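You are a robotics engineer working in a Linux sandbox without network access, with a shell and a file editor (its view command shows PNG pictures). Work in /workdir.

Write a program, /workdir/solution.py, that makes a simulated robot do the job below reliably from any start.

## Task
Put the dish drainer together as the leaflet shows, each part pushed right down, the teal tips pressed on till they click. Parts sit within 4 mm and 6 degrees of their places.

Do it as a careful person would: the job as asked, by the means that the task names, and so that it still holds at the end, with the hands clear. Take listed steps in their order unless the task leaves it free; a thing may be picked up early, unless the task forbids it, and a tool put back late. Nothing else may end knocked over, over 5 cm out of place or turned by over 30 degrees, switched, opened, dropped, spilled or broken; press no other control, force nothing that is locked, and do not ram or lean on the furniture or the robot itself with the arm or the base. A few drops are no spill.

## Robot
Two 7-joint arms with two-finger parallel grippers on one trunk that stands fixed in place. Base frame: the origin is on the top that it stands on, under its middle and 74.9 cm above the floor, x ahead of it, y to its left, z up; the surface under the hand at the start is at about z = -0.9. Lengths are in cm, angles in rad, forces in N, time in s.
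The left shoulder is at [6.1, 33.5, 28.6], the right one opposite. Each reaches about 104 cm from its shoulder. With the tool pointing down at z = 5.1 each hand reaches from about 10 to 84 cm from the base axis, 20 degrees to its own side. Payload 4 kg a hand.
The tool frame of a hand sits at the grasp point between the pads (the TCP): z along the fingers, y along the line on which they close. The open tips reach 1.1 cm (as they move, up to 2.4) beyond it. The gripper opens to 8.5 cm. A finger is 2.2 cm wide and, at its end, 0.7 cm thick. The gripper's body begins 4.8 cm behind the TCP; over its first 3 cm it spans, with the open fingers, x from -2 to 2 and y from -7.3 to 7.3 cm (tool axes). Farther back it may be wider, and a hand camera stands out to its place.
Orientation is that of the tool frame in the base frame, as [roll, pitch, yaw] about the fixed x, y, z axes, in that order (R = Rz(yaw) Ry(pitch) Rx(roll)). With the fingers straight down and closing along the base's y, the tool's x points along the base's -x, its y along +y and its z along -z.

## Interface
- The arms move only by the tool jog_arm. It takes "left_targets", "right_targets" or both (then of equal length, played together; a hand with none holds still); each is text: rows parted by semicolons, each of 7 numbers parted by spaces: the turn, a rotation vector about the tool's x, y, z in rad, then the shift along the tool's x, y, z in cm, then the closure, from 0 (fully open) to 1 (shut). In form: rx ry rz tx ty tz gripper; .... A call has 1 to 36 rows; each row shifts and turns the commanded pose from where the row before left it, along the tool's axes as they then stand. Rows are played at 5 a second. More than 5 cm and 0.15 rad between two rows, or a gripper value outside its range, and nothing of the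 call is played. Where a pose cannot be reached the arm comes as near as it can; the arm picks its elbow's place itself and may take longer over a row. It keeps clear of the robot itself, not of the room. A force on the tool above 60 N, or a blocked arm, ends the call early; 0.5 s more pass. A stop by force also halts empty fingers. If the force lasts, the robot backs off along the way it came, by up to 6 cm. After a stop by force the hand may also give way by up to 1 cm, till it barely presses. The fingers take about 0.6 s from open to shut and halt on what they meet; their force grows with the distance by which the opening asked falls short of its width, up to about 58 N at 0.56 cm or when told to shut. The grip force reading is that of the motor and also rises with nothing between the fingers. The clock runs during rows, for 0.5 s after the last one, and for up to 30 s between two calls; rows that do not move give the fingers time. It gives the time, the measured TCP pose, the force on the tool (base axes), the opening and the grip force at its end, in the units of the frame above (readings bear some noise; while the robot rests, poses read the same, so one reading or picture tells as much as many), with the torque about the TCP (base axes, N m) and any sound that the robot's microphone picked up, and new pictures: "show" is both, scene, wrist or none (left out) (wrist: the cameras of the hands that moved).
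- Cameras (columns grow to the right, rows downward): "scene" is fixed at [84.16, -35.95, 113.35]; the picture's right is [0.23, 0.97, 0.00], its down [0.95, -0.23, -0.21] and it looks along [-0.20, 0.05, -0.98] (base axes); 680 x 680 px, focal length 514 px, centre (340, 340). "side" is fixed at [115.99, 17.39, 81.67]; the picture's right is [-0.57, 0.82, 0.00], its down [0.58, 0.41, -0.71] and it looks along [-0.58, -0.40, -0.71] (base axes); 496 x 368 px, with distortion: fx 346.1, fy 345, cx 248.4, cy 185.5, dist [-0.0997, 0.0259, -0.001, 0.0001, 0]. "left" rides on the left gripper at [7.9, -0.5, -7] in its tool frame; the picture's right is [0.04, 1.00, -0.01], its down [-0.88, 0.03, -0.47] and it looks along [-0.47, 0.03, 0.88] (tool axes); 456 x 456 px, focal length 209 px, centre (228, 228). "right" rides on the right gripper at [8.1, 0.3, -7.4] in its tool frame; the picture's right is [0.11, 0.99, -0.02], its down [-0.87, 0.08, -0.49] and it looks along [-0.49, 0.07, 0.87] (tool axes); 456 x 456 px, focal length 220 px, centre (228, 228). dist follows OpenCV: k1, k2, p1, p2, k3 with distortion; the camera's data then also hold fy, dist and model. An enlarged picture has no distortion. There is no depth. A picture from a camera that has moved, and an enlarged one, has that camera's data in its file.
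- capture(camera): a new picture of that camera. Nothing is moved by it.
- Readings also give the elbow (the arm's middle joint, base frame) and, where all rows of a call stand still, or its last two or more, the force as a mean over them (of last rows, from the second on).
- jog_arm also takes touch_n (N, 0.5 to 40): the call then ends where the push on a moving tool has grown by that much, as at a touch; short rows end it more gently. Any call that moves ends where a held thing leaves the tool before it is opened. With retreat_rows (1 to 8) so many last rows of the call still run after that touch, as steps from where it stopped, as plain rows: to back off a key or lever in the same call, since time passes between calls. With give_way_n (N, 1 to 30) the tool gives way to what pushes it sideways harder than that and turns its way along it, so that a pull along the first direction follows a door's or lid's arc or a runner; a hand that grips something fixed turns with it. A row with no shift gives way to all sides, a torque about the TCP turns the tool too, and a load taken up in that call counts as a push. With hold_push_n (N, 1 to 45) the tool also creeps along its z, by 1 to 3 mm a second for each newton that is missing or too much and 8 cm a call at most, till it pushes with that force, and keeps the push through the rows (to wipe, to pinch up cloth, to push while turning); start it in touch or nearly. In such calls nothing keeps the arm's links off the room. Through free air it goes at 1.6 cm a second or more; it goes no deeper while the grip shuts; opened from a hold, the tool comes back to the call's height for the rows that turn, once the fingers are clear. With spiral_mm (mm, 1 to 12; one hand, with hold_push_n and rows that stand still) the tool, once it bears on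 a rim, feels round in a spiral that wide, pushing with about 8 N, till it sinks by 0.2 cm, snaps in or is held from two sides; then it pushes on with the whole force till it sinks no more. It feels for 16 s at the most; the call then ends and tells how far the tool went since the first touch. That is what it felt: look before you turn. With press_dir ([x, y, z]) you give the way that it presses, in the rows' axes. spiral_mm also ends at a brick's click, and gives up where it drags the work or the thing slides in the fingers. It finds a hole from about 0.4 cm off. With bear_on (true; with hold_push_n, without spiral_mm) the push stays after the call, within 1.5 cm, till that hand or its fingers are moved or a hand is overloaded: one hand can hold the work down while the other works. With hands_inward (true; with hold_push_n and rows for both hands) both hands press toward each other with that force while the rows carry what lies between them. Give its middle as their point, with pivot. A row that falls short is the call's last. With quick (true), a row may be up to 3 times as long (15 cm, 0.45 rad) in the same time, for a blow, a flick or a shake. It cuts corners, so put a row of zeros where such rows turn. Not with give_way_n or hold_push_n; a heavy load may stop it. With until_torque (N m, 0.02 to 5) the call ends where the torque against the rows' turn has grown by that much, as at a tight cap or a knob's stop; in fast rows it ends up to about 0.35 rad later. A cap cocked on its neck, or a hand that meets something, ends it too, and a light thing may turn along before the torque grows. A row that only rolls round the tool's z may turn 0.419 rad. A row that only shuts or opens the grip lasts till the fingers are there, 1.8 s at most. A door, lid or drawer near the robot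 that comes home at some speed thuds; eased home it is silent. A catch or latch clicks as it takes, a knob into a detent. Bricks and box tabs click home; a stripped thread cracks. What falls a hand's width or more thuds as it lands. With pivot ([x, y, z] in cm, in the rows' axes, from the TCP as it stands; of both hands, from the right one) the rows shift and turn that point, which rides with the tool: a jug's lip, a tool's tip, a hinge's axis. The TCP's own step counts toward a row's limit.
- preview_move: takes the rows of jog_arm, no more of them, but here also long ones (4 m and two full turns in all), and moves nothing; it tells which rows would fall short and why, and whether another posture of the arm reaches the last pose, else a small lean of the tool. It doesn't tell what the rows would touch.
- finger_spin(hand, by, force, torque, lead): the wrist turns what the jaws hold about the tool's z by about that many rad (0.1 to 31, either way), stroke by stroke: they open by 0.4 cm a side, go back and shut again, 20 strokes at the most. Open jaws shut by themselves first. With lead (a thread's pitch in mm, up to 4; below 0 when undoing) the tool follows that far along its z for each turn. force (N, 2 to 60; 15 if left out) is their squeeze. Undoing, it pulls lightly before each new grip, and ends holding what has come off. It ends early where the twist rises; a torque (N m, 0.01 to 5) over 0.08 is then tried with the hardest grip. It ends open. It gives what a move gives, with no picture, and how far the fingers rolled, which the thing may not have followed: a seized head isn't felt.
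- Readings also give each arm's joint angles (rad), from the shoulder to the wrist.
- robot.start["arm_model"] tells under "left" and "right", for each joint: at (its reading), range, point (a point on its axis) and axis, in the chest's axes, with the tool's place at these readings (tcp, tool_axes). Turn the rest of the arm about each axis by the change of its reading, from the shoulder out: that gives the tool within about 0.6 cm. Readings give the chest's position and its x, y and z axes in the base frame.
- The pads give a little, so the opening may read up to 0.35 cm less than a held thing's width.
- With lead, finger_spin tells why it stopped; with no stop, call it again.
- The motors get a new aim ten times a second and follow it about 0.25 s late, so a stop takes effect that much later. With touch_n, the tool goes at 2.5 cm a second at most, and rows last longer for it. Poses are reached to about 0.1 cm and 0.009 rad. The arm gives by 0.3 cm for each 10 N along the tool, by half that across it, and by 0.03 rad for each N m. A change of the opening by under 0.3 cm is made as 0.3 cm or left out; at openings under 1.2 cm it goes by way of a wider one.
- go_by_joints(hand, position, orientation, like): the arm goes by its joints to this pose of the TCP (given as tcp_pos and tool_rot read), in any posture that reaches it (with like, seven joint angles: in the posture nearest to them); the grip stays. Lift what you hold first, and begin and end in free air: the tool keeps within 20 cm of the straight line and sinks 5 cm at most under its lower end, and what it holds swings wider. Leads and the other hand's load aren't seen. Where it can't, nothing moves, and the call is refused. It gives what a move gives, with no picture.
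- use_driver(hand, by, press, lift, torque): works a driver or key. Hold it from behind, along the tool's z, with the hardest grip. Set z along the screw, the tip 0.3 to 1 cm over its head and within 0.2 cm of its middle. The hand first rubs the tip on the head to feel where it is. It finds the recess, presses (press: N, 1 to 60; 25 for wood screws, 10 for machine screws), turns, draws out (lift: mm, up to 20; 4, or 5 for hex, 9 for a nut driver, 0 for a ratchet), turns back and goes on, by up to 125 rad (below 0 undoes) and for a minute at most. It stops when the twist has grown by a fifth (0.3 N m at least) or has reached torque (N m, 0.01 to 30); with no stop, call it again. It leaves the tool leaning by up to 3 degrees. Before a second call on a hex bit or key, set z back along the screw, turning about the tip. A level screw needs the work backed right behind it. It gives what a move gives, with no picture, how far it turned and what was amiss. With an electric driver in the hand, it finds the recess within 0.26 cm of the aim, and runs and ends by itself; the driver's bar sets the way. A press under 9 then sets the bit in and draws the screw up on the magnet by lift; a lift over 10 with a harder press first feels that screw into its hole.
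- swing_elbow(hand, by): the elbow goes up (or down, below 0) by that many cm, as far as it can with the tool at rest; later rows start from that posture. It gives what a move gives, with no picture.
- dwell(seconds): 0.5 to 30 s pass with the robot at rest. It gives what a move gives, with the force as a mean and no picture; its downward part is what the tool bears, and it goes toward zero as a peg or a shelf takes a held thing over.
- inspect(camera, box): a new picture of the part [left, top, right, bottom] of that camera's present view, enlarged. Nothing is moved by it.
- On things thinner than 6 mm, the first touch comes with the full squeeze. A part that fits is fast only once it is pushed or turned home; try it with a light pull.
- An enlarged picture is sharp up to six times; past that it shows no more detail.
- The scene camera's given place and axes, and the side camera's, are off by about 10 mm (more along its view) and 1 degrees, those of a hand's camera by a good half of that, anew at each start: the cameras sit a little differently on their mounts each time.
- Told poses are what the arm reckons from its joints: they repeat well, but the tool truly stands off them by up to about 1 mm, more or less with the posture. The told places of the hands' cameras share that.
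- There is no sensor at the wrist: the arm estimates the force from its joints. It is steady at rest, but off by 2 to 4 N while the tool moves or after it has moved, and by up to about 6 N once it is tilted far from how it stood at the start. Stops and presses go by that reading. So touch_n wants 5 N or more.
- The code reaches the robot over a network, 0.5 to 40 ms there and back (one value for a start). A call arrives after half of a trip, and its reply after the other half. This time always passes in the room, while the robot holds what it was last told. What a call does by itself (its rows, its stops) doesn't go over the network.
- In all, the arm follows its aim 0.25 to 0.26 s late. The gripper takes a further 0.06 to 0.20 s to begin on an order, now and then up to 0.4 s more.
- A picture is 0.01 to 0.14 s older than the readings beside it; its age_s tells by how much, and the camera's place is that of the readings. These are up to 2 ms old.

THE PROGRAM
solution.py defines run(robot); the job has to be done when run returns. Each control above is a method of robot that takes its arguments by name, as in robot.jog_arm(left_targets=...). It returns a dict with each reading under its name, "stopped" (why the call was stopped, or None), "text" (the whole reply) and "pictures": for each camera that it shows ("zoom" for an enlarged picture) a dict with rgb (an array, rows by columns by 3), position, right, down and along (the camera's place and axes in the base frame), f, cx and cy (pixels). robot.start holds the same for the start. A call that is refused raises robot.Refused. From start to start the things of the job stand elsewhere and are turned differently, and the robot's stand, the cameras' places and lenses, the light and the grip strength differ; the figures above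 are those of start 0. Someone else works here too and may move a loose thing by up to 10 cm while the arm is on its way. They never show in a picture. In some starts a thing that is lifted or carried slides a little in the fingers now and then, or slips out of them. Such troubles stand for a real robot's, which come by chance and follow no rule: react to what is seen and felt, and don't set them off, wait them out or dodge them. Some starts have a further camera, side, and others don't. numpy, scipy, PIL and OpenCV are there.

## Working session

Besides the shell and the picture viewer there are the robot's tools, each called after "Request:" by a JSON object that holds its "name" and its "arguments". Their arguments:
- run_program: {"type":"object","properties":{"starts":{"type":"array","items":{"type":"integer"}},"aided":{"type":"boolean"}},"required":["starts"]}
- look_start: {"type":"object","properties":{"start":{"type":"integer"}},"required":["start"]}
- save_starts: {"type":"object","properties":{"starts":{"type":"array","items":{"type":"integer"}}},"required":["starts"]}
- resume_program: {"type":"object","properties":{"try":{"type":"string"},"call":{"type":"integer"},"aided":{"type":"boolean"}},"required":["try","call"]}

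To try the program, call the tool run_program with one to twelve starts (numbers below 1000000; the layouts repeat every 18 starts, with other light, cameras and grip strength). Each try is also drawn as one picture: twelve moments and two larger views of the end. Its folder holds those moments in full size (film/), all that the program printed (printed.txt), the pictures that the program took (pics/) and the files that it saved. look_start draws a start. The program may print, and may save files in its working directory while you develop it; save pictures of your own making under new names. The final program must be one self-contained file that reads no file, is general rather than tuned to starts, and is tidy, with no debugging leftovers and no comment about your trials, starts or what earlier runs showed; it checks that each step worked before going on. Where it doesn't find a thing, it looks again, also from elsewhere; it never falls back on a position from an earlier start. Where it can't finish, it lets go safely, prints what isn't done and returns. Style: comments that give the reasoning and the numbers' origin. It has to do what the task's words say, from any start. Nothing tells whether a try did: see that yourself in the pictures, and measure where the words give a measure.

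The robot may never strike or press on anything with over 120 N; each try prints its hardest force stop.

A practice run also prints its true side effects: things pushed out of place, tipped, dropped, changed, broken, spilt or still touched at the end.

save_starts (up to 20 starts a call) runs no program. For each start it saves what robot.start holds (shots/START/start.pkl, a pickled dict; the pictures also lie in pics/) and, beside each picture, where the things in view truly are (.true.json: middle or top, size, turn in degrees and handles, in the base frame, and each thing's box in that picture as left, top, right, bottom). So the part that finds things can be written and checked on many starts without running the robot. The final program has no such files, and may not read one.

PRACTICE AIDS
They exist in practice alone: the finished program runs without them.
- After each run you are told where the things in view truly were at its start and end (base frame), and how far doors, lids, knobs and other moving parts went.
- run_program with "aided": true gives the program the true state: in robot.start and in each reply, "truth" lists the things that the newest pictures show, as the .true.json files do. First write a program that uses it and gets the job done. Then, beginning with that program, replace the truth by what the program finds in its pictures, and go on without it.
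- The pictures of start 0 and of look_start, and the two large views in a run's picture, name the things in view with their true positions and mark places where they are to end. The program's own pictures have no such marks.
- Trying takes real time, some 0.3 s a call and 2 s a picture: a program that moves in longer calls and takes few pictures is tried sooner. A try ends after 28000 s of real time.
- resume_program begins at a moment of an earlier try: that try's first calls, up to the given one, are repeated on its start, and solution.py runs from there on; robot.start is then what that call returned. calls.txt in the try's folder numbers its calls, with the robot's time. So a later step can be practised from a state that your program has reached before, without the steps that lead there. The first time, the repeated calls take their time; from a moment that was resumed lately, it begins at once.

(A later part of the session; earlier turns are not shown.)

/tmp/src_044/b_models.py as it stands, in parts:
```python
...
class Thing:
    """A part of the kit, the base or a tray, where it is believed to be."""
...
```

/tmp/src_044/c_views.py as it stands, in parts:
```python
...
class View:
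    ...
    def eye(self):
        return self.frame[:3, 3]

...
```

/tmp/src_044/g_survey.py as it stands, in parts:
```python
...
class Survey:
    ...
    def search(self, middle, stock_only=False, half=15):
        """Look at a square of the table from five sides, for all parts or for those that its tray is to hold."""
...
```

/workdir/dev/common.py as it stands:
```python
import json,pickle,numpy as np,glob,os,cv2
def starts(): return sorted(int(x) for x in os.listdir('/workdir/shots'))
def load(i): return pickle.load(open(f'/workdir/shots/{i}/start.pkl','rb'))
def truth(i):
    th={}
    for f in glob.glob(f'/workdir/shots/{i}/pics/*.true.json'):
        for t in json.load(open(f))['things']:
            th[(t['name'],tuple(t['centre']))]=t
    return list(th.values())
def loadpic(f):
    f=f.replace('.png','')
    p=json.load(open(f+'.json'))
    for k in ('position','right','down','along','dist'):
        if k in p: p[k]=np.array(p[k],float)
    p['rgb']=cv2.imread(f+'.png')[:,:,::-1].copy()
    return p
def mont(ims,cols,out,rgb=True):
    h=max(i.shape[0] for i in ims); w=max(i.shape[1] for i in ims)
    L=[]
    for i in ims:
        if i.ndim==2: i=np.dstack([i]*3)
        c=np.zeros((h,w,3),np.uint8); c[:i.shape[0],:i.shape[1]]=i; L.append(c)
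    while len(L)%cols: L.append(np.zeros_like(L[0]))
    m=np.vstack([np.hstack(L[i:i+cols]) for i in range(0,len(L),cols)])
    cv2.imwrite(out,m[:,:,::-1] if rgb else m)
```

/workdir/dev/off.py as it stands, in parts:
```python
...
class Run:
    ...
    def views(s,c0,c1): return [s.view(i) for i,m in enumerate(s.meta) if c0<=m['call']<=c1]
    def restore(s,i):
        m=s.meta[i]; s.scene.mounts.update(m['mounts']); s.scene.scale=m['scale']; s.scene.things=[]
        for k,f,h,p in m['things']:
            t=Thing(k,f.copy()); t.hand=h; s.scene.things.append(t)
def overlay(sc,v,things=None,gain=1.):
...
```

```bash
cd /workdir/dev && cat off.py; cat hooks.py | head -70; cat ../src/c_views.py | sed -n 1,139p
```

```text
from common import *
import time,sys
for _f in sorted(glob.glob('/workdir/src/[a-z]_*.py')): exec(compile(open(_f).read(),_f,'exec'))
np.set_printoptions(precision=3,suppress=True,linewidth=200,legacy='1.25')
def D(*a): print(*a)
NAMES={'drainer base':'base','tall black hoop':'tall hoop','low teal hoop':'low hoop','cutlery holder':'holder','black peg':'peg','teal tip':'tip','black divider':'divider'}
def true_things(T):
    return [Thing(NAMES[t['name']],pose(t['centre'][:2]+[t['foot_top_z'][0]],(0,0,np.radians(t['yaw']+90*('hoop' in t['name']))))) for t in T if t['name'] in NAMES]
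class Run:
    def __init__(s,d):
        s.d=d=glob.glob('/workdir/runs/'+d)[0]; s.meta,s.calls=pickle.load(open(d+'/log.pkl','rb'))
        s.files=sorted(glob.glob(d+'/pics/*_zoom.png'),key=lambda f:int(os.path.basename(f).split('_')[0])); s.start=int(d.split('start')[1].split('_')[0])
        s.scene=Scene()
        L=[i for i in starts() if i%18==s.start%18][0]; s.T=sorted(truth(L),key=lambda t:t['name']!='drainer base')
    def view(s,i):
        m=s.meta[i]; v=View(loadpic(s.files[i]),m['camera'],s.scene.mounts,m['tools'],Shape(**m['robot'])); v.station=m['station']; v.n=i; return v
    def views(s,c0,c1): return [s.view(i) for i,m in enumerate(s.meta) if c0<=m['call']<=c1]
    def restore(s,i):
        m=s.meta[i]; s.scene.mounts.update(m['mounts']); s.scene.scale=m['scale']; s.scene.things=[]
        for k,f,h,p in m['things']:
            t=Thing(k,f.copy()); t.hand=h; s.scene.things.append(t)
def overlay(sc,v,things=None,gain=1.):
    im=np.clip(v.rgb*gain,0,255).astype(np.uint8)
    for t in sc.things if things is None else things:
        e=sc.edges(t,v)
        if len(e):
            o,c=e.measure(.15)
            for p,oo,cc in zip(v.project(e.place),o,c): cv2.circle(im,(int(p[0]*16),int(p[1]*16)),10,(0,255,0) if cc>.4 and abs(oo)<max(.06,.8*v.pixel_at(e.place)) else (255,0,0),-1,cv2.LINE_AA,4)
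    cv2.putText(im,f'{v.n} {v.camera}',(3,14),0,.5,(255,255,0),1)
    return cv2.resize(im,(456,456*im.shape[0]//im.shape[1]),interpolation=cv2.INTER_AREA)


# ---- DEV HOOKS
import pickle, time, os
np.set_printoptions(precision=3,suppress=True,linewidth=200)
_views=[]; _calls=[]; _t0=time.time(); _rig=[]
_out=open('dev.txt','w')
def D(*a):
    print('%6.1f'%(_rig[0].state['t'] if _rig else 0),'#%d'%len(_calls),*a,file=_out,flush=True)
_look=Rig.look
def _look2(self,camera,*a,**k):
    vs=_look(self,camera,*a,**k)
    for i,v in enumerate(vs):
        v.n=len(_views)
        _views.append(dict(camera=camera,tools=v.tools,robot=vars(v.robot),station=v.station,t=self.state['t'],call=len(_calls)-len(vs)+i+1,mounts=dict(self.scene.mounts),scale=self.scene.scale,
            things=[(t.kind,t.frame.copy(),t.hand,t.place is not None) for t in self.scene.things],truth=self.state.get('truth')))
    return vs
Rig.look=_look2
_call=Rig.call
def _call2(self,name,**k):
    if not _rig: _rig.append(self)
    t=time.time(); r=_call(self,name,**k)
    _calls.append((name,k,{a:b for a,b in r.items() if a not in('pictures',)},time.time()-t))
    ex={a:b for a,b in r.items() if a not in self.robot.start and a not in('taken','truth') and 'mean force' not in a and 'joints allow' not in a and 'stopped in' not in a and a!='stops so far' and 'hardest' not in a}
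    if name!='inspect' and (r['stopped'] or ex): D('   >',name,{a:b for a,b in k.items() if 'targets' not in a},(r['stopped'] or '')[:90].replace('the force on the tool changed by as much as was asked','touch'),ex)
    return r
Rig.call=_call2
_run=run
def run(robot):
    try: _run(robot)
    finally:
        pickle.dump((_views,_calls),open('log.pkl','wb'))
        D('real %.0f s; calls %.0f s of which pictures %.0f s (%d)'%(time.time()-_t0,sum(c[3] for c in _calls),sum(c[3] for c in _calls if c[0]=='inspect'),len(_views)))
# drop practice: only when aided
_rng=np.random.default_rng(); _drop={}
_carry=Job.carry
def _carry2(self,arm,tool):
    if self.load(arm) and _drop.pop('now',0):
        self.lift(arm)
        path=[arm.within_reach(self.planner.lifted(s,self.load(arm))) for s in arm.path([raised(tool,(arm.aim-tool)[2,3])],pace=3)]
        k=int(_rng.uniform(0,.85)*len(path))
        if k: arm.move(*path[:k],pace=3.5)
        arm.move(*path[k:k+2],pace=2,opening=self.held.grasp.width+1.5); arm.move(rest=3); arm.grip(0)
        raise Trouble('practice drop')
    _carry(self,arm,tool)
Job.carry=_carry2
_fill=Job.fill
def _fill2(self,place,**k):
    if 'truth' not in self.rig.robot.start or k: return _fill(self,place,**k)
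    if place.part or place.on and not place.on.part or getattr(place,'tried',0): return
    place.tried=1; _drop['now']=_rng.uniform()<DROP_P.get(place.kind,1)
    try: _fill(self,place)
    except Trouble as t:
        D('FAILED',t)
        if self.holding(): self.put_aside()
Job.fill=_fill2
_recount=Survey.recount
def _recount2(self,spot):
    _recount(self,spot)
    if 'truth' in self.rig.robot.start:
        T=self.rig.call('capture',camera='scene').get('truth') or []
        D('  TRUTH',[(t['name'],t['centre'],t['tilt'],t['yaw']) for t in (T['things'] if isinstance(T,dict) else T) if t.get('tilt',0)>6])
        for k in KIT:
            if self.missing(k): D('LOST',k); KIT[k]-=self.missing(k)
Survey.recount=_recount2
_choose=Job.choose
def _choose2(self,place,parts):
    if 'truth' in self.rig.robot.start and (not parts or getattr(place,'none',0)>=2): self.doubt=None; raise Trouble('skipped')
    try: return _choose(self,place,parts)
    except Trouble: place.none=getattr(place,'none',0)+1; raise


# --------------------------------------------------------------------------
# Pictures, and fitting a shape to the edges in them.
# --------------------------------------------------------------------------

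class View:
    """A picture with its camera.

    mounts maps each camera to the correction of its told pose. All views share it, so a
    better calibration also improves the pictures taken before.
    """

    def __init__(self, picture, camera, mounts, tools, robot):
        self.rgb = cv2.GaussianBlur(np.asarray(picture["rgb"], np.float32), (0, 0), 0.8)
        self.grain = np.median(abs(self.rgb[:, 3:] - self.rgb[:, :-3]))     # most of a picture is plain
        axes = np.array([picture["right"], picture["down"], picture["along"]], float).T
        self.told = pose(picture["position"], Rotation.from_matrix(axes).as_matrix())
        self.f, self.middle = picture["f"], np.array([picture["cx"], picture["cy"]], float)
        self.camera, self.mounts = camera, mounts
        self.tools, self.robot = tools, robot   # the tools' poses and the robot's shape at that time
        self.station = None     # pictures taken from one spot share it, and a small shift of their own
        self.shift = np.eye(4)

    @property
    def frame(self):
        return self.told @ self.mounts[self.camera] @ self.shift

    @property
    def eye(self):
        return self.frame[:3, 3]

    def project(self, points):
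        """Array coordinates (column, row) of points; a pixel's middle is at +0.5."""
        local = apply(inverse(self.frame), points)
        return local[..., :2] / np.maximum(local[..., 2:], 1e-3) * self.f + self.middle - 0.5

    def rays(self, pixels):
        flat = (pixels + 0.5 - self.middle) / self.f
        return unit(np.c_[flat, np.ones(len(flat))] @ self.frame[:3, :3].T)

    def pixel_at(self, points):
        """What a pixel spans at these points, in cm."""
        return np.median(length(points - self.eye)) / self.f

    def holds(self, pixels, margin=0):
        return ((pixels >= margin) & (pixels <= np.array(self.rgb.shape[1::-1]) - 1 - margin)).all(-1)

    def sample(self, pixels):
        """The colours at a 2-D array of pixels."""
        return cv2.remap(self.rgb, pixels.astype(np.float32), None, cv2.INTER_LINEAR, borderMode=cv2.BORDER_REPLICATE)

    def log_rgb(self):
        """Log colours, in which shade is only an offset; NaN where the robot is in the way."""
        rows, columns = self.rgb.shape[:2]
        grid = (np.indices((60, 60)).reshape(2, -1).T[:, ::-1] + 0.5) * [columns / 60, rows / 60]
        hidden = (self.robot.cast(self.eye, self.rays(grid))[0] >= 0).reshape(60, 60)
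        hidden = cv2.resize(ndimage.binary_dilation(hidden).astype(np.uint8), (columns, rows))
        return np.where(hidden[..., None], np.float32("nan"), np.log(self.rgb + 10))


def _edge_mixes():
    """For each pair of looks, the mix of colours in which they differ most, and which way."""
    change = np.log(TYPICAL_RGB[None] / TYPICAL_RGB[:, None]) - [0, 1e-3, 0]
    mix = np.eye(3)[abs(change).argmax(-1)]
    # Teal in shade is darker than black in the light, so these two are told apart by hue.
    mix[TEAL, BLACK] = mix[BLACK, TEAL] = (-1, 1, 0)
    return mix, np.sign((mix * change).sum(-1))


EDGE_MIX, EDGE_SIGN = _edge_mixes()


class Edges:
    """The edges of a placed shape that should show from an eye, and where a view does show them."""

    def __init__(self, shape, others, eye, step, view=None):
        solid, place, tangent, off_face, normal = shape.outline(eye, step)
        keep = (shape.look[solid] != ROUGH) & (view.holds(view.project(place), 5) if view else True)
        # The points of an edge that is seen nearly end on crowd together, so they are thinned out.
        spread = np.minimum(2 * length(np.cross(tangent, unit(place - eye))), 1)
        keep &= np.diff(np.floor(np.cumsum(spread) + 0.5), prepend=0) > 0
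        solid, place, tangent, off_face, normal = (a[keep] for a in (solid, place, tangent, off_face, normal))
        out = unit(np.cross(tangent, place - eye))
        out *= np.sign((out * off_face).sum(1))[:, None]

        # A ray just inside an edge tells whether it is in sight, one just outside what lies behind it.
        scene = Shape.joined([shape, *others])
        inner, _ = scene.cast(eye, unit(place - 0.03 * out - eye))
        past = unit(place + 0.06 * out - eye)
        outer, depth = scene.cast(eye, past)
        look, behind = shape.look[solid], np.where(outer < 0, LIGHT, scene.look[outer])
        seen = inner == solid - (look == HOLE)
        drop = place[:, 2] - (eye[2] + np.minimum(depth, 1e4) * past[:, 2])
        free = (depth > length(place - eye) - 0.1) & (behind != ROUGH)
        # Within one colour only the rim of an upward face shows, as the light comes from above.
        rim = (look == behind) & (normal[:, 2] > 0.99) & (drop > 0.02) & (look != BLACK)
        keep = seen & ((look == HOLE) | rim | (free & (look != behind) & (look != LIGHT)))

        self.mix, self.sign = EDGE_MIX[look[keep], behind[keep]], EDGE_SIGN[look[keep], behind[keep]]
        self.place, self.tangent, self.out = place[keep], tangent[keep], out[keep]
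        self.view, self.rim = view, rim[keep]
        self.faint = np.where(self.rim, 0.04, 0.10)[:, None]    # the contrast that counts as half clear

    def __len__(self):
        return len(self.place)

    def slope(self, frame):
        """How far each edge moves outward per unit shift along, and turn about, a frame's axes."""
        return np.c_[self.out @ frame[:3, :3], np.cross(self.place - frame[:3, 3], self.out) @ frame[:3, :3]]

    def scan(self, reach):
        """Contrast across each edge, out to reach cm either way. Returns offsets and contrasts."""
        view = self.view
        at = view.project(self.place)
        along = unit(view.project(self.place + 0.01 * self.tangent) - at)
        across = (view.project(self.place + 0.01 * self.out) - at) / 0.01
        across -= (across * along).sum(1)[:, None] * along
        pitch = 0.7 / np.median(length(across))  # cm for 0.7 px
        count = int(reach / pitch) + 4
        offsets = np.arange(-count, count + 1) * pitch
        line = at[:, None] + offsets[:, None] * across[:, None]
        profile = sum(view.sample(line + k * along[:, None]) for k in (-2, 0, 2)) / 3
        profile = np.einsum("npc,nc->np", profile, self.mix)
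        rise = (profile[:, 4:] - profile[:, :-4]) * self.sign[:, None] - view.grain
        # Contrast relative to the brightness nearby, so that shade and sun count alike.
        level = ndimage.maximum_filter1d(abs(profile), 15, axis=1)[:, 2:-2] + 15
        return offsets[2:-2], rise / level * view.holds(line[:, 2:-2], 2)

    def measure(self, reach):
        """How far out each edge truly lies (cm), and how clear it is (0 to 1)."""
        offsets, contrast = self.scan(reach)
        left, here, right = contrast[:, :-2], contrast[:, 1:-1], contrast[:, 2:]
        clear = np.where((here > left) & (here >= right) & (here > self.faint / 2), here / (abs(here) + self.faint), 0)
        best = (clear * np.exp(-(offsets[1:-1] / max(reach, offsets[-2])) ** 2)).argmax(1)
        left, here, right, clear = (a[np.arange(len(best)), best] for a in (left, here, right, clear))
        between = 0.5 * (right - left) / np.maximum(2 * here - left - right, 1e-6)
        return offsets[1 + best] + np.clip(between, -1, 1) * (offsets[1] - offsets[0]), clear
```

```bash
cd /workdir/dev && for r in 044_start79 042_start65 043_start72; do grep -E "CAL|lock|base guess" ../runs/$r/dev.txt | sed -E 's/ +/ /g' | cut -c1-150 | tail -7; done; python3 - <<'EOF'
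from off import *
ims=[]
for name,cs in (('044_start79',(36,37,38,40)),('042_start65',(65,66,67,69))):
    r=Run(name)
    for c in cs:
        for v in r.views(c,c):
            r.restore(min(i for i,m in enumerate(r.meta) if m['call']>cs[-1]))
            p=Thing('pads',np.eye(4)); p.hand=v.camera
            ims.append(overlay(r.scene,v,[r.scene.base,p],1.))
mont(ims,4,'/tmp/m.png')
EOF
```

```text
 94.8 #68 lock 1.0 [-0.278 0.27 -0.183]
 94.8 #68 lock 1.0 [-0.279 0.21 0.102]
 94.8 #68 lock 1.0 [-0.143 0.202 0.307]
 94.8 #68 lock 1.0 [-0.25 0.208 0.12 ]
 94.8 #68 lock 1.0 [-0.347 0.149 0.513]
 94.8 #68 CAL0 28.23172730627785 [ 40.478 -18.199 -0.526] [-0.22 0.366 -0.89 ] [ 0.004 0. -0.014]
 94.8 #69 CAL1 28.222343521493592 [ 40.473 -18.189 -0.491] [-0.197 0.273 -0.918] [ 0.001 -0.002 -0.001] [1. 0.889] 21
 93.9 #68 lock 0.63 [1.27 0.309 0.507]
 93.9 #68 lock 1.0 [0.536 0.094 0.836]
 93.9 #68 lock 1.0 [0.618 0.067 0.859]
 93.9 #68 lock 1.0 [0.553 0.114 0.87 ]
 93.9 #68 lock 1.0 [0.493 0.221 0.824]
 93.9 #68 CAL0 31.01603748997818 [56.147 -5.514 -0.511] [0.535 0.107 0.86 ] [0.001 0. 0.005]
 93.9 #69 CAL1 31.02528071632544 [56.121 -5.554 -0.526] [0.643 0.074 0.878] [ 0. 0. -0.] [0.948 0.414] 17
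 93.8 #68 lock 0.96 [ 0.158 -0.255 -0.027]
 93.8 #68 lock 0.98 [ 0.071 -0.274 -0.034]
 93.8 #68 lock 0.89 [ 0.12 -0.093 0.053]
 93.8 #68 lock 0.98 [ 0.134 -0.316 -0.041]
 93.8 #68 lock 1.0 [ 0.007 -0.24 0.018]
 93.8 #68 CAL0 31.038660325695254 [ 52.998 -26.454 -0.88 ] [ 0.116 -0.284 -0.061] [-0.003 0.007 -0.006]
 93.8 #69 CAL1 31.049577247962606 [ 52.999 -26.429 -0.924] [ 0.104 -0.35 -0.035] [-0.005 0.006 -0.003] [0.949 0.93 ] 21
```

View /tmp/m.png

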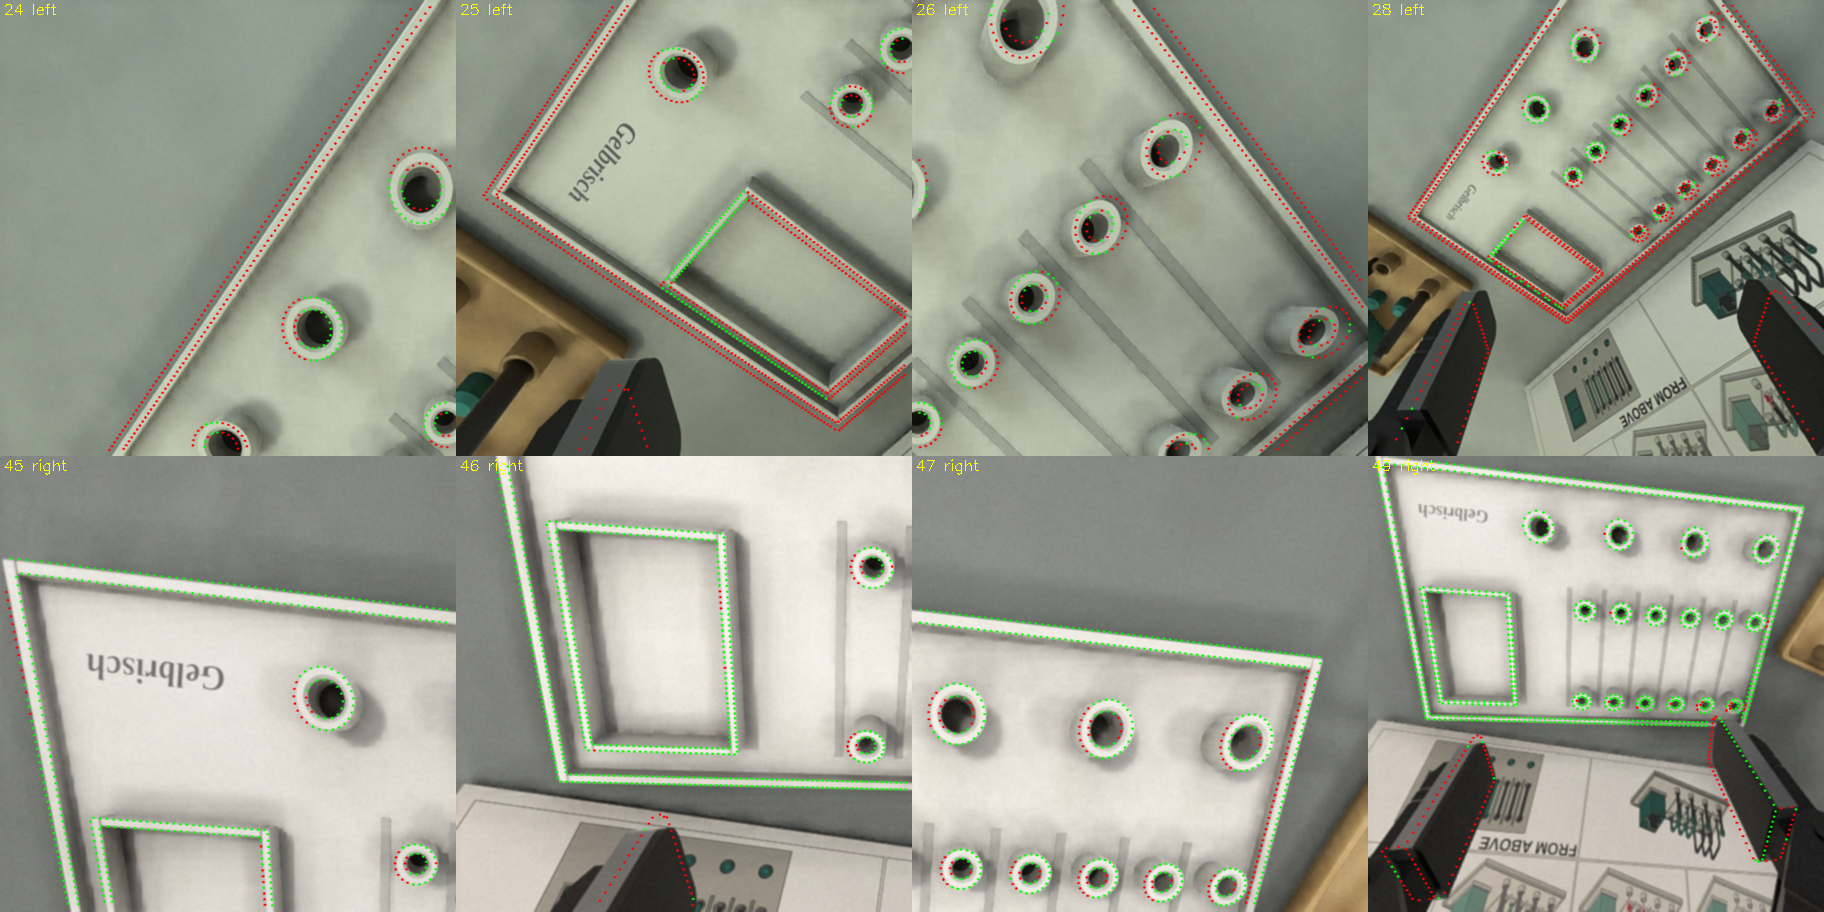

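```bash
cd /workdir/dev && python3 calls.py 044_start79 648 676 | cut -c1-190; grep -n "def lifted" -A26 ../src/h_plan.py | cut -d- -f2- | cut -c1-140; grep -h "CAL1" ../runs/0[1-4]*/dev.txt | python3 -c "
import sys,re
v=[]
for l in sys.stdin:
    m=re.findall(r'\[(.*?)\]',l)[-1].split()
    if len(m)==2: v.append((round(float(m[0])*float(m[1]),2),float(m[0]),float(m[1]),int(l.split()[-1])))
print(len(v),sorted(set(v))[:16])"
```

```text
#649 jog_ r 16 [39.4 -8.8 13.4] [ 3.14 -0.01  1.37] j [-0.02  0.68 -0.98  1.86  0.69  0.97  0.1 ] w 4.05 
#650 swin r 1 [39.5 -8.8 13.4] [ 3.14 -0.    1.37] j [ 0.35  0.5  -0.38  1.87  0.24  0.81  0.52] w 4.05 
#651 jog_ r 6 [39.4 -8.9 10.5] [ 3.14 -0.    1.37] j [ 0.37  0.55 -0.36  1.91  0.27  0.73  0.49] w 4.05 
#652 jog_ r 2 [39.5 -8.9 10.6] [-3.14 -0.    1.37] j [ 0.36  0.55 -0.36  1.9   0.27  0.74  0.49] w 0.35 
#653 jog_ r 6 [39.5 -8.9 10.6] [-3.14 -0.    1.37] j [ 0.36  0.55 -0.36  1.9   0.27  0.74  0.49] w 0.35 stopped in row 3 (right hand): the force
#654 jog_ r 6 [39.5 -8.9 10.6] [-3.14 -0.    1.37] j [ 0.36  0.55 -0.36  1.9   0.27  0.74  0.49] w 0.35 stopped in row 3 (right hand): the force
#655 jog_ r 5 [39.5 -8.9 10.6] [-3.14  0.    1.37] j [ 0.36  0.55 -0.36  1.9   0.27  0.74  0.49] w 0.35 
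#656 jog_ r 5 [39.5 -8.9 10.6] [ 3.14 -0.    1.37] j [ 0.37  0.55 -0.36  1.9   0.27  0.74  0.49] w 0.35 
#657 jog_ r 5 [39.5 -8.9 10.6] [-3.14 -0.    1.37] j [ 0.36  0.55 -0.36  1.9   0.27  0.74  0.49] w 0.35 
#658 jog_ r 5 [39.5 -8.9 10.6] [ 3.14 -0.    1.37] j [ 0.36  0.55 -0.36  1.9   0.27  0.74  0.49] w 0.35 
#659 jog_ r 5 [39.4 -8.9 10.6] [ 3.14 -0.    1.37] j [ 0.36  0.55 -0.36  1.91  0.27  0.74  0.49] w 0.35 
#660 jog_ r 5 [39.4 -8.9 10.6] [-3.14  0.    1.37] j [ 0.36  0.55 -0.36  1.9   0.27  0.74  0.49] w 0.35 
#661 jog_ r 2 [39.4 -8.9 10.5] [-3.14  0.    1.37] j [ 0.37  0.55 -0.36  1.9   0.27  0.74  0.49] w 4.0 
#662 jog_ r 3 [39.4 -8.9 13.2] [-3.14 -0.    1.37] j [ 0.35  0.5  -0.38  1.87  0.24  0.81  0.52] w 4.0 
#663 jog_ r 16 [39.6 -8.9 13.4] [ 3.13 -0.01 -0.16] j [ 0.66  0.46  0.04  1.88 -0.    0.8  -0.78] w 1.59 
#664 jog_ r 8 [39.7 -9.1 13.4] [ 3.13 -0.01 -0.14] j [ 0.65  0.46  0.03  1.87  0.    0.81 -0.76] w 1.49 stopped in row 3 (right hand): the force
#665 jog_ r 8 [39.8 -9.2 13.4] [ 3.12 -0.01 -0.12] j [ 0.65  0.46  0.03  1.87  0.01  0.81 -0.75] w 1.4 stopped in row 3 (right hand): the force
#666 jog_ r 5 [39.7 -9.1 13.5] [ 3.12 -0.01 -0.13] j [ 0.65  0.47  0.03  1.87  0.01  0.81 -0.76] w 1.43 
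#667 jog_ r 5 [39.7 -9.1 13.5] [ 3.12 -0.01 -0.13] j [ 0.65  0.46  0.03  1.87  0.01  0.81 -0.76] w 1.43 
#668 jog_ r 5 [39.7 -9.2 13.5] [ 3.12 -0.01 -0.14] j [ 0.65  0.46  0.04  1.87  0.01  0.81 -0.76] w 1.43 
#669 jog_ r 5 [39.8 -9.3 13.4] [ 3.12 -0.01 -0.14] j [ 0.65  0.46  0.04  1.88  0.01  0.8  -0.77] w 1.43 
#670 jog_ r 5 [39.9 -9.5 13.2] [ 3.12 -0.02 -0.14] j [ 0.66  0.47  0.04  1.88  0.02  0.8  -0.77] w 1.4 
#671 jog_ r 5 [39.8 -9.8 12.9] [ 3.12 -0.02 -0.15] j [ 0.65  0.47  0.05  1.89  0.02  0.79 -0.78] w 1.24 
#672 jog_ r 5 [39.9 -9.8 12.9] [ 3.12 -0.02 -0.15] j [ 0.65  0.47  0.04  1.89  0.02  0.79 -0.78] w 1.24 
#673 jog_ r 5 [39.6 -9.2 13.2] [ 3.12 -0.   -0.15] j [ 0.66  0.47  0.04  1.87  0.01  0.81 -0.78] w 1.24 
#674 jog_ r 2 [39.6 -9.  15.7] [ 3.13 -0.   -0.16] j [ 0.65  0.43  0.04  1.84 -0.01  0.88 -0.78] w 0.41 
#675 jog_ r 2 [39.6 -9.  15.7] [ 3.13 -0.   -0.16] j [ 0.65  0.43  0.04  1.84 -0.    0.88 -0.78] w 8.48 
143:    def lifted(self, tool, load=None):
        """The tool pose at the height where the hand and a part in it just clear everything."""
        scene = self.scene
        points = apply(tool, np.r_[HAND_CLOUD, scene.shape(load).corners()] if load else HAND_CLOUD)
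        perched = [scene.shape(part).corners()[:, 2].max() + 0.6 for part in scene.loose()]
        skyline = np.maximum(max([scene.table + OVER_KIT * scene.scale, *perched]), scene.leaflet_top(points))
        return raised(tool, (skyline - points[:, 2]).max())

    def strain(self, arm, tool, foot):
        """A cost for how hard a pose, and the lift from it, are on the arm, and for risking the leaflet."""
        top = raised(tool, self.scene.table + OVER_KIT * self.scene.scale - foot)
        if (arm.stretch(top) > ARM_REACH + 1.5      # the lift may slant a little
                or not all(map(arm.reaches, (tool, before(tool), arm.within_reach(top))))):
            return np.inf
        cloud, tips = apply(tool, HAND_CLOUD), apply(tool, FINGER_TIPS)
        failures = sum(length(apply(other, FINGER_TIPS) - tips).max() < 0.8 for other in self.shunned)
        return (slant(tool) + 0.1 * arm.twist(tool) ** 2 + 0.012 * max(0, arm.stretch(top) - 66) ** 2 + 3 * failures
                + 1.5 * np.clip(self.scene.leaflet_top(cloud) - cloud[:, 2] - 2, 0, 7).max())

    def best_pose(self, arm, room, grasp, hands, wanted, budget, yaw=None):
        """The cheapest (cost, tool pose, opening) for a grasp in a room, among (opening, its cost, shape)."""
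        best = (budget, None, None)
        tools = [(self.strain(arm, tool, room.foot) + (0 if yaw is None else wrap(yaw_of(tool) - yaw) ** 2), tool)
                 for tool in room.tools(grasp)]
        for opening, cost, hand in hands:
            for strain, tool in sorted(tools, key=lambda entry: entry[0]):
                if cost + strain < best[0]:
152 [(0.39, 0.948, 0.414, 17), (0.62, 0.922, 0.675, 17), (0.73, 1.0, 0.734, 21), (0.8, 0.999, 0.799, 21), (0.8, 1.0, 0.796, 21), (0.81, 1.0, 0.815, 21), (0.82, 1.0, 0.824, 21), (0.83, 0.969, 0.861, 21), (0.83, 0.985, 0.842, 21), (0.83, 0.999, 0.831, 21), (0.84, 0.987, 0.853, 21), (0.84, 0.999, 0.836, 21), (0.84, 0.999, 0.837, 21), (0.84, 0.999, 0.838, 21), (0.84, 0.999, 0.84, 21), (0.84, 0.999, 0.841, 21)]
```

```bash
cd /workdir; grep -E "PLAN|TROUBLE|DROPPED|gripped|FOUND" runs/044_start77/dev.txt | sed -E 's/ +/ /g' | grep -B2 -A2 TROUBLE | cut -c1-120; echo; grep -H "PLAN 1[2-5] tip" runs/0[1-4]*/dev.txt | python3 -c "
import sys,re
for l in sys.stdin:
    m=re.search(r'at \[(.*?)\]',l)
    if m and float(m.group(1).split()[2])>7: print(l[5:50])"; grep -c "is not seen where" runs/0[2-4]*/dev.txt | grep -v ":0"; grep -h " lock " runs/0[1-4]*/dev.txt | awk '{print $4}' | sort | uniq -c | head -12 | tr '\n' ';'
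```

```text
 319.4 #241 === PLAN 2 low hoop right cost 7.5 at [ 55.52 -40.159 -0.292] lean 0.30 0.30 open 1.4 [0. 0. 1.447]
 336.2 #250 gripped 0.75 of 0.79 [1.2, 0.7, 0.8] [-0.021 -0.016 -0.07 ]
 342.2 #253 TROUBLE the right arm stopped in row 15 (right hand): the held thing left the tool; the commanded pose is no
 343.2 #254 DROPPED at [ 45.79 -10.04 19.96]
 362.0 #280 FOUND low hoop 0.88 945 [ 49.86 -15.958 2.003] up [ 0.263 -0.965 0.002]
--
 619.4 #469 === PLAN 6 holder left cost 0.1 at [53.484 32.372 -0.304] lean 0.00 0.00 open 7.1 [0. 0. 0.514]
 645.2 #482 gripped 5.56 of 5.53 [0.8, 0.2, 3.1] [ 0.048 0.026 -0.082]
 648.0 #484 TROUBLE the left arm stopped in row 4 (left hand): the held thing left the tool; the commanded pose is now t
 648.9 #485 DROPPED at [53.42 32.36 19.91]
 667.6 #511 === PLAN 6 holder left cost 0.1 at [52.789 32.472 -0.31 ] lean 0.00 0.00 open 7.1 [0. 0. 0.514]
--
 721.2 #546 === PLAN 7 divider left cost 0.4 at [64.038 30.511 -0.28 ] lean 0.05 0.00 open 2.0 [0. 0. 1.038]
 734.2 #556 gripped 0.39 of 0.40 [-1.3, 0.2, 1.1] [ 0.008 -0.058 0.062]
 738.4 #559 TROUBLE the left arm stopped in row 6 (left hand): the held thing left the tool; the commanded pose is now t
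 739.3 #560 DROPPED at [55.32 20.8 22.68]
 759.9 #586 FOUND divider 0.8 689 [56.436 25.929 0.474] up [0.293 0.953 0.081]
--
 848.3 #634 === PLAN 7 divider left cost 5.5 at [36.45 49.288 -0.324] lean 0.94 0.63 open 4.3 [-1.1 0. 2.396]
 869.7 #645 gripped 2.76 of 2.71 [1.7, -0.3, 1.5] [-0.253 -0.051 0.248]
 872.3 #647 TROUBLE the left arm stopped in row 5 (left hand): the held thing left the tool; the commanded pose is now t
 873.3 #648 DROPPED at [44.16 41.46 12.37]
 894.9 #676 FOUND divider 0.97 886 [36.277 49.381 -0.624] up [-0. 1. -0.]
 894.9 #676 === PLAN 7 divider left cost 5.8 at [36.277 49.381 -0.601] lean 0.94 0.63 open 4.3 [-1.1 0. 2.396]
 931.3 #687 gripped 2.76 of 2.71 [1.6, -0.9, 5.1] [-0.234 -0.077 0.134]
 933.7 #689 TROUBLE the left arm stopped in row 4 (left hand): the held thing left the tool; the commanded pose is now t
 934.7 #690 DROPPED at [43.92 41.54 10.65]
 955.5 #718 FOUND divider 0.95 890 [36.105 49.397 -0.687] up [ 0.003 -1. -0.012]

018_start19/dev.txt: 760.5 #637 === PLAN 12 t
023_start40/dev.txt: 796.5 #626 === PLAN 12 t
023_start46/dev.txt: 865.2 #690 === PLAN 13 t
023_start46/dev.txt: 973.1 #778 === PLAN 13 t
044_start74/dev.txt:1113.4 #919 === PLAN 15 t
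runs/023_start46/dev.txt:9
runs/025_start40/dev.txt:10
runs/029_start43/dev.txt:3
runs/031_start43/dev.txt:3
runs/044_start74/dev.txt:10
      1 0.63;      1 0.67;      1 0.89;      3 0.93;      1 0.94;      6 0.96;      8 0.97;     19 0.98;     34 0.99;    686 1.0;
```

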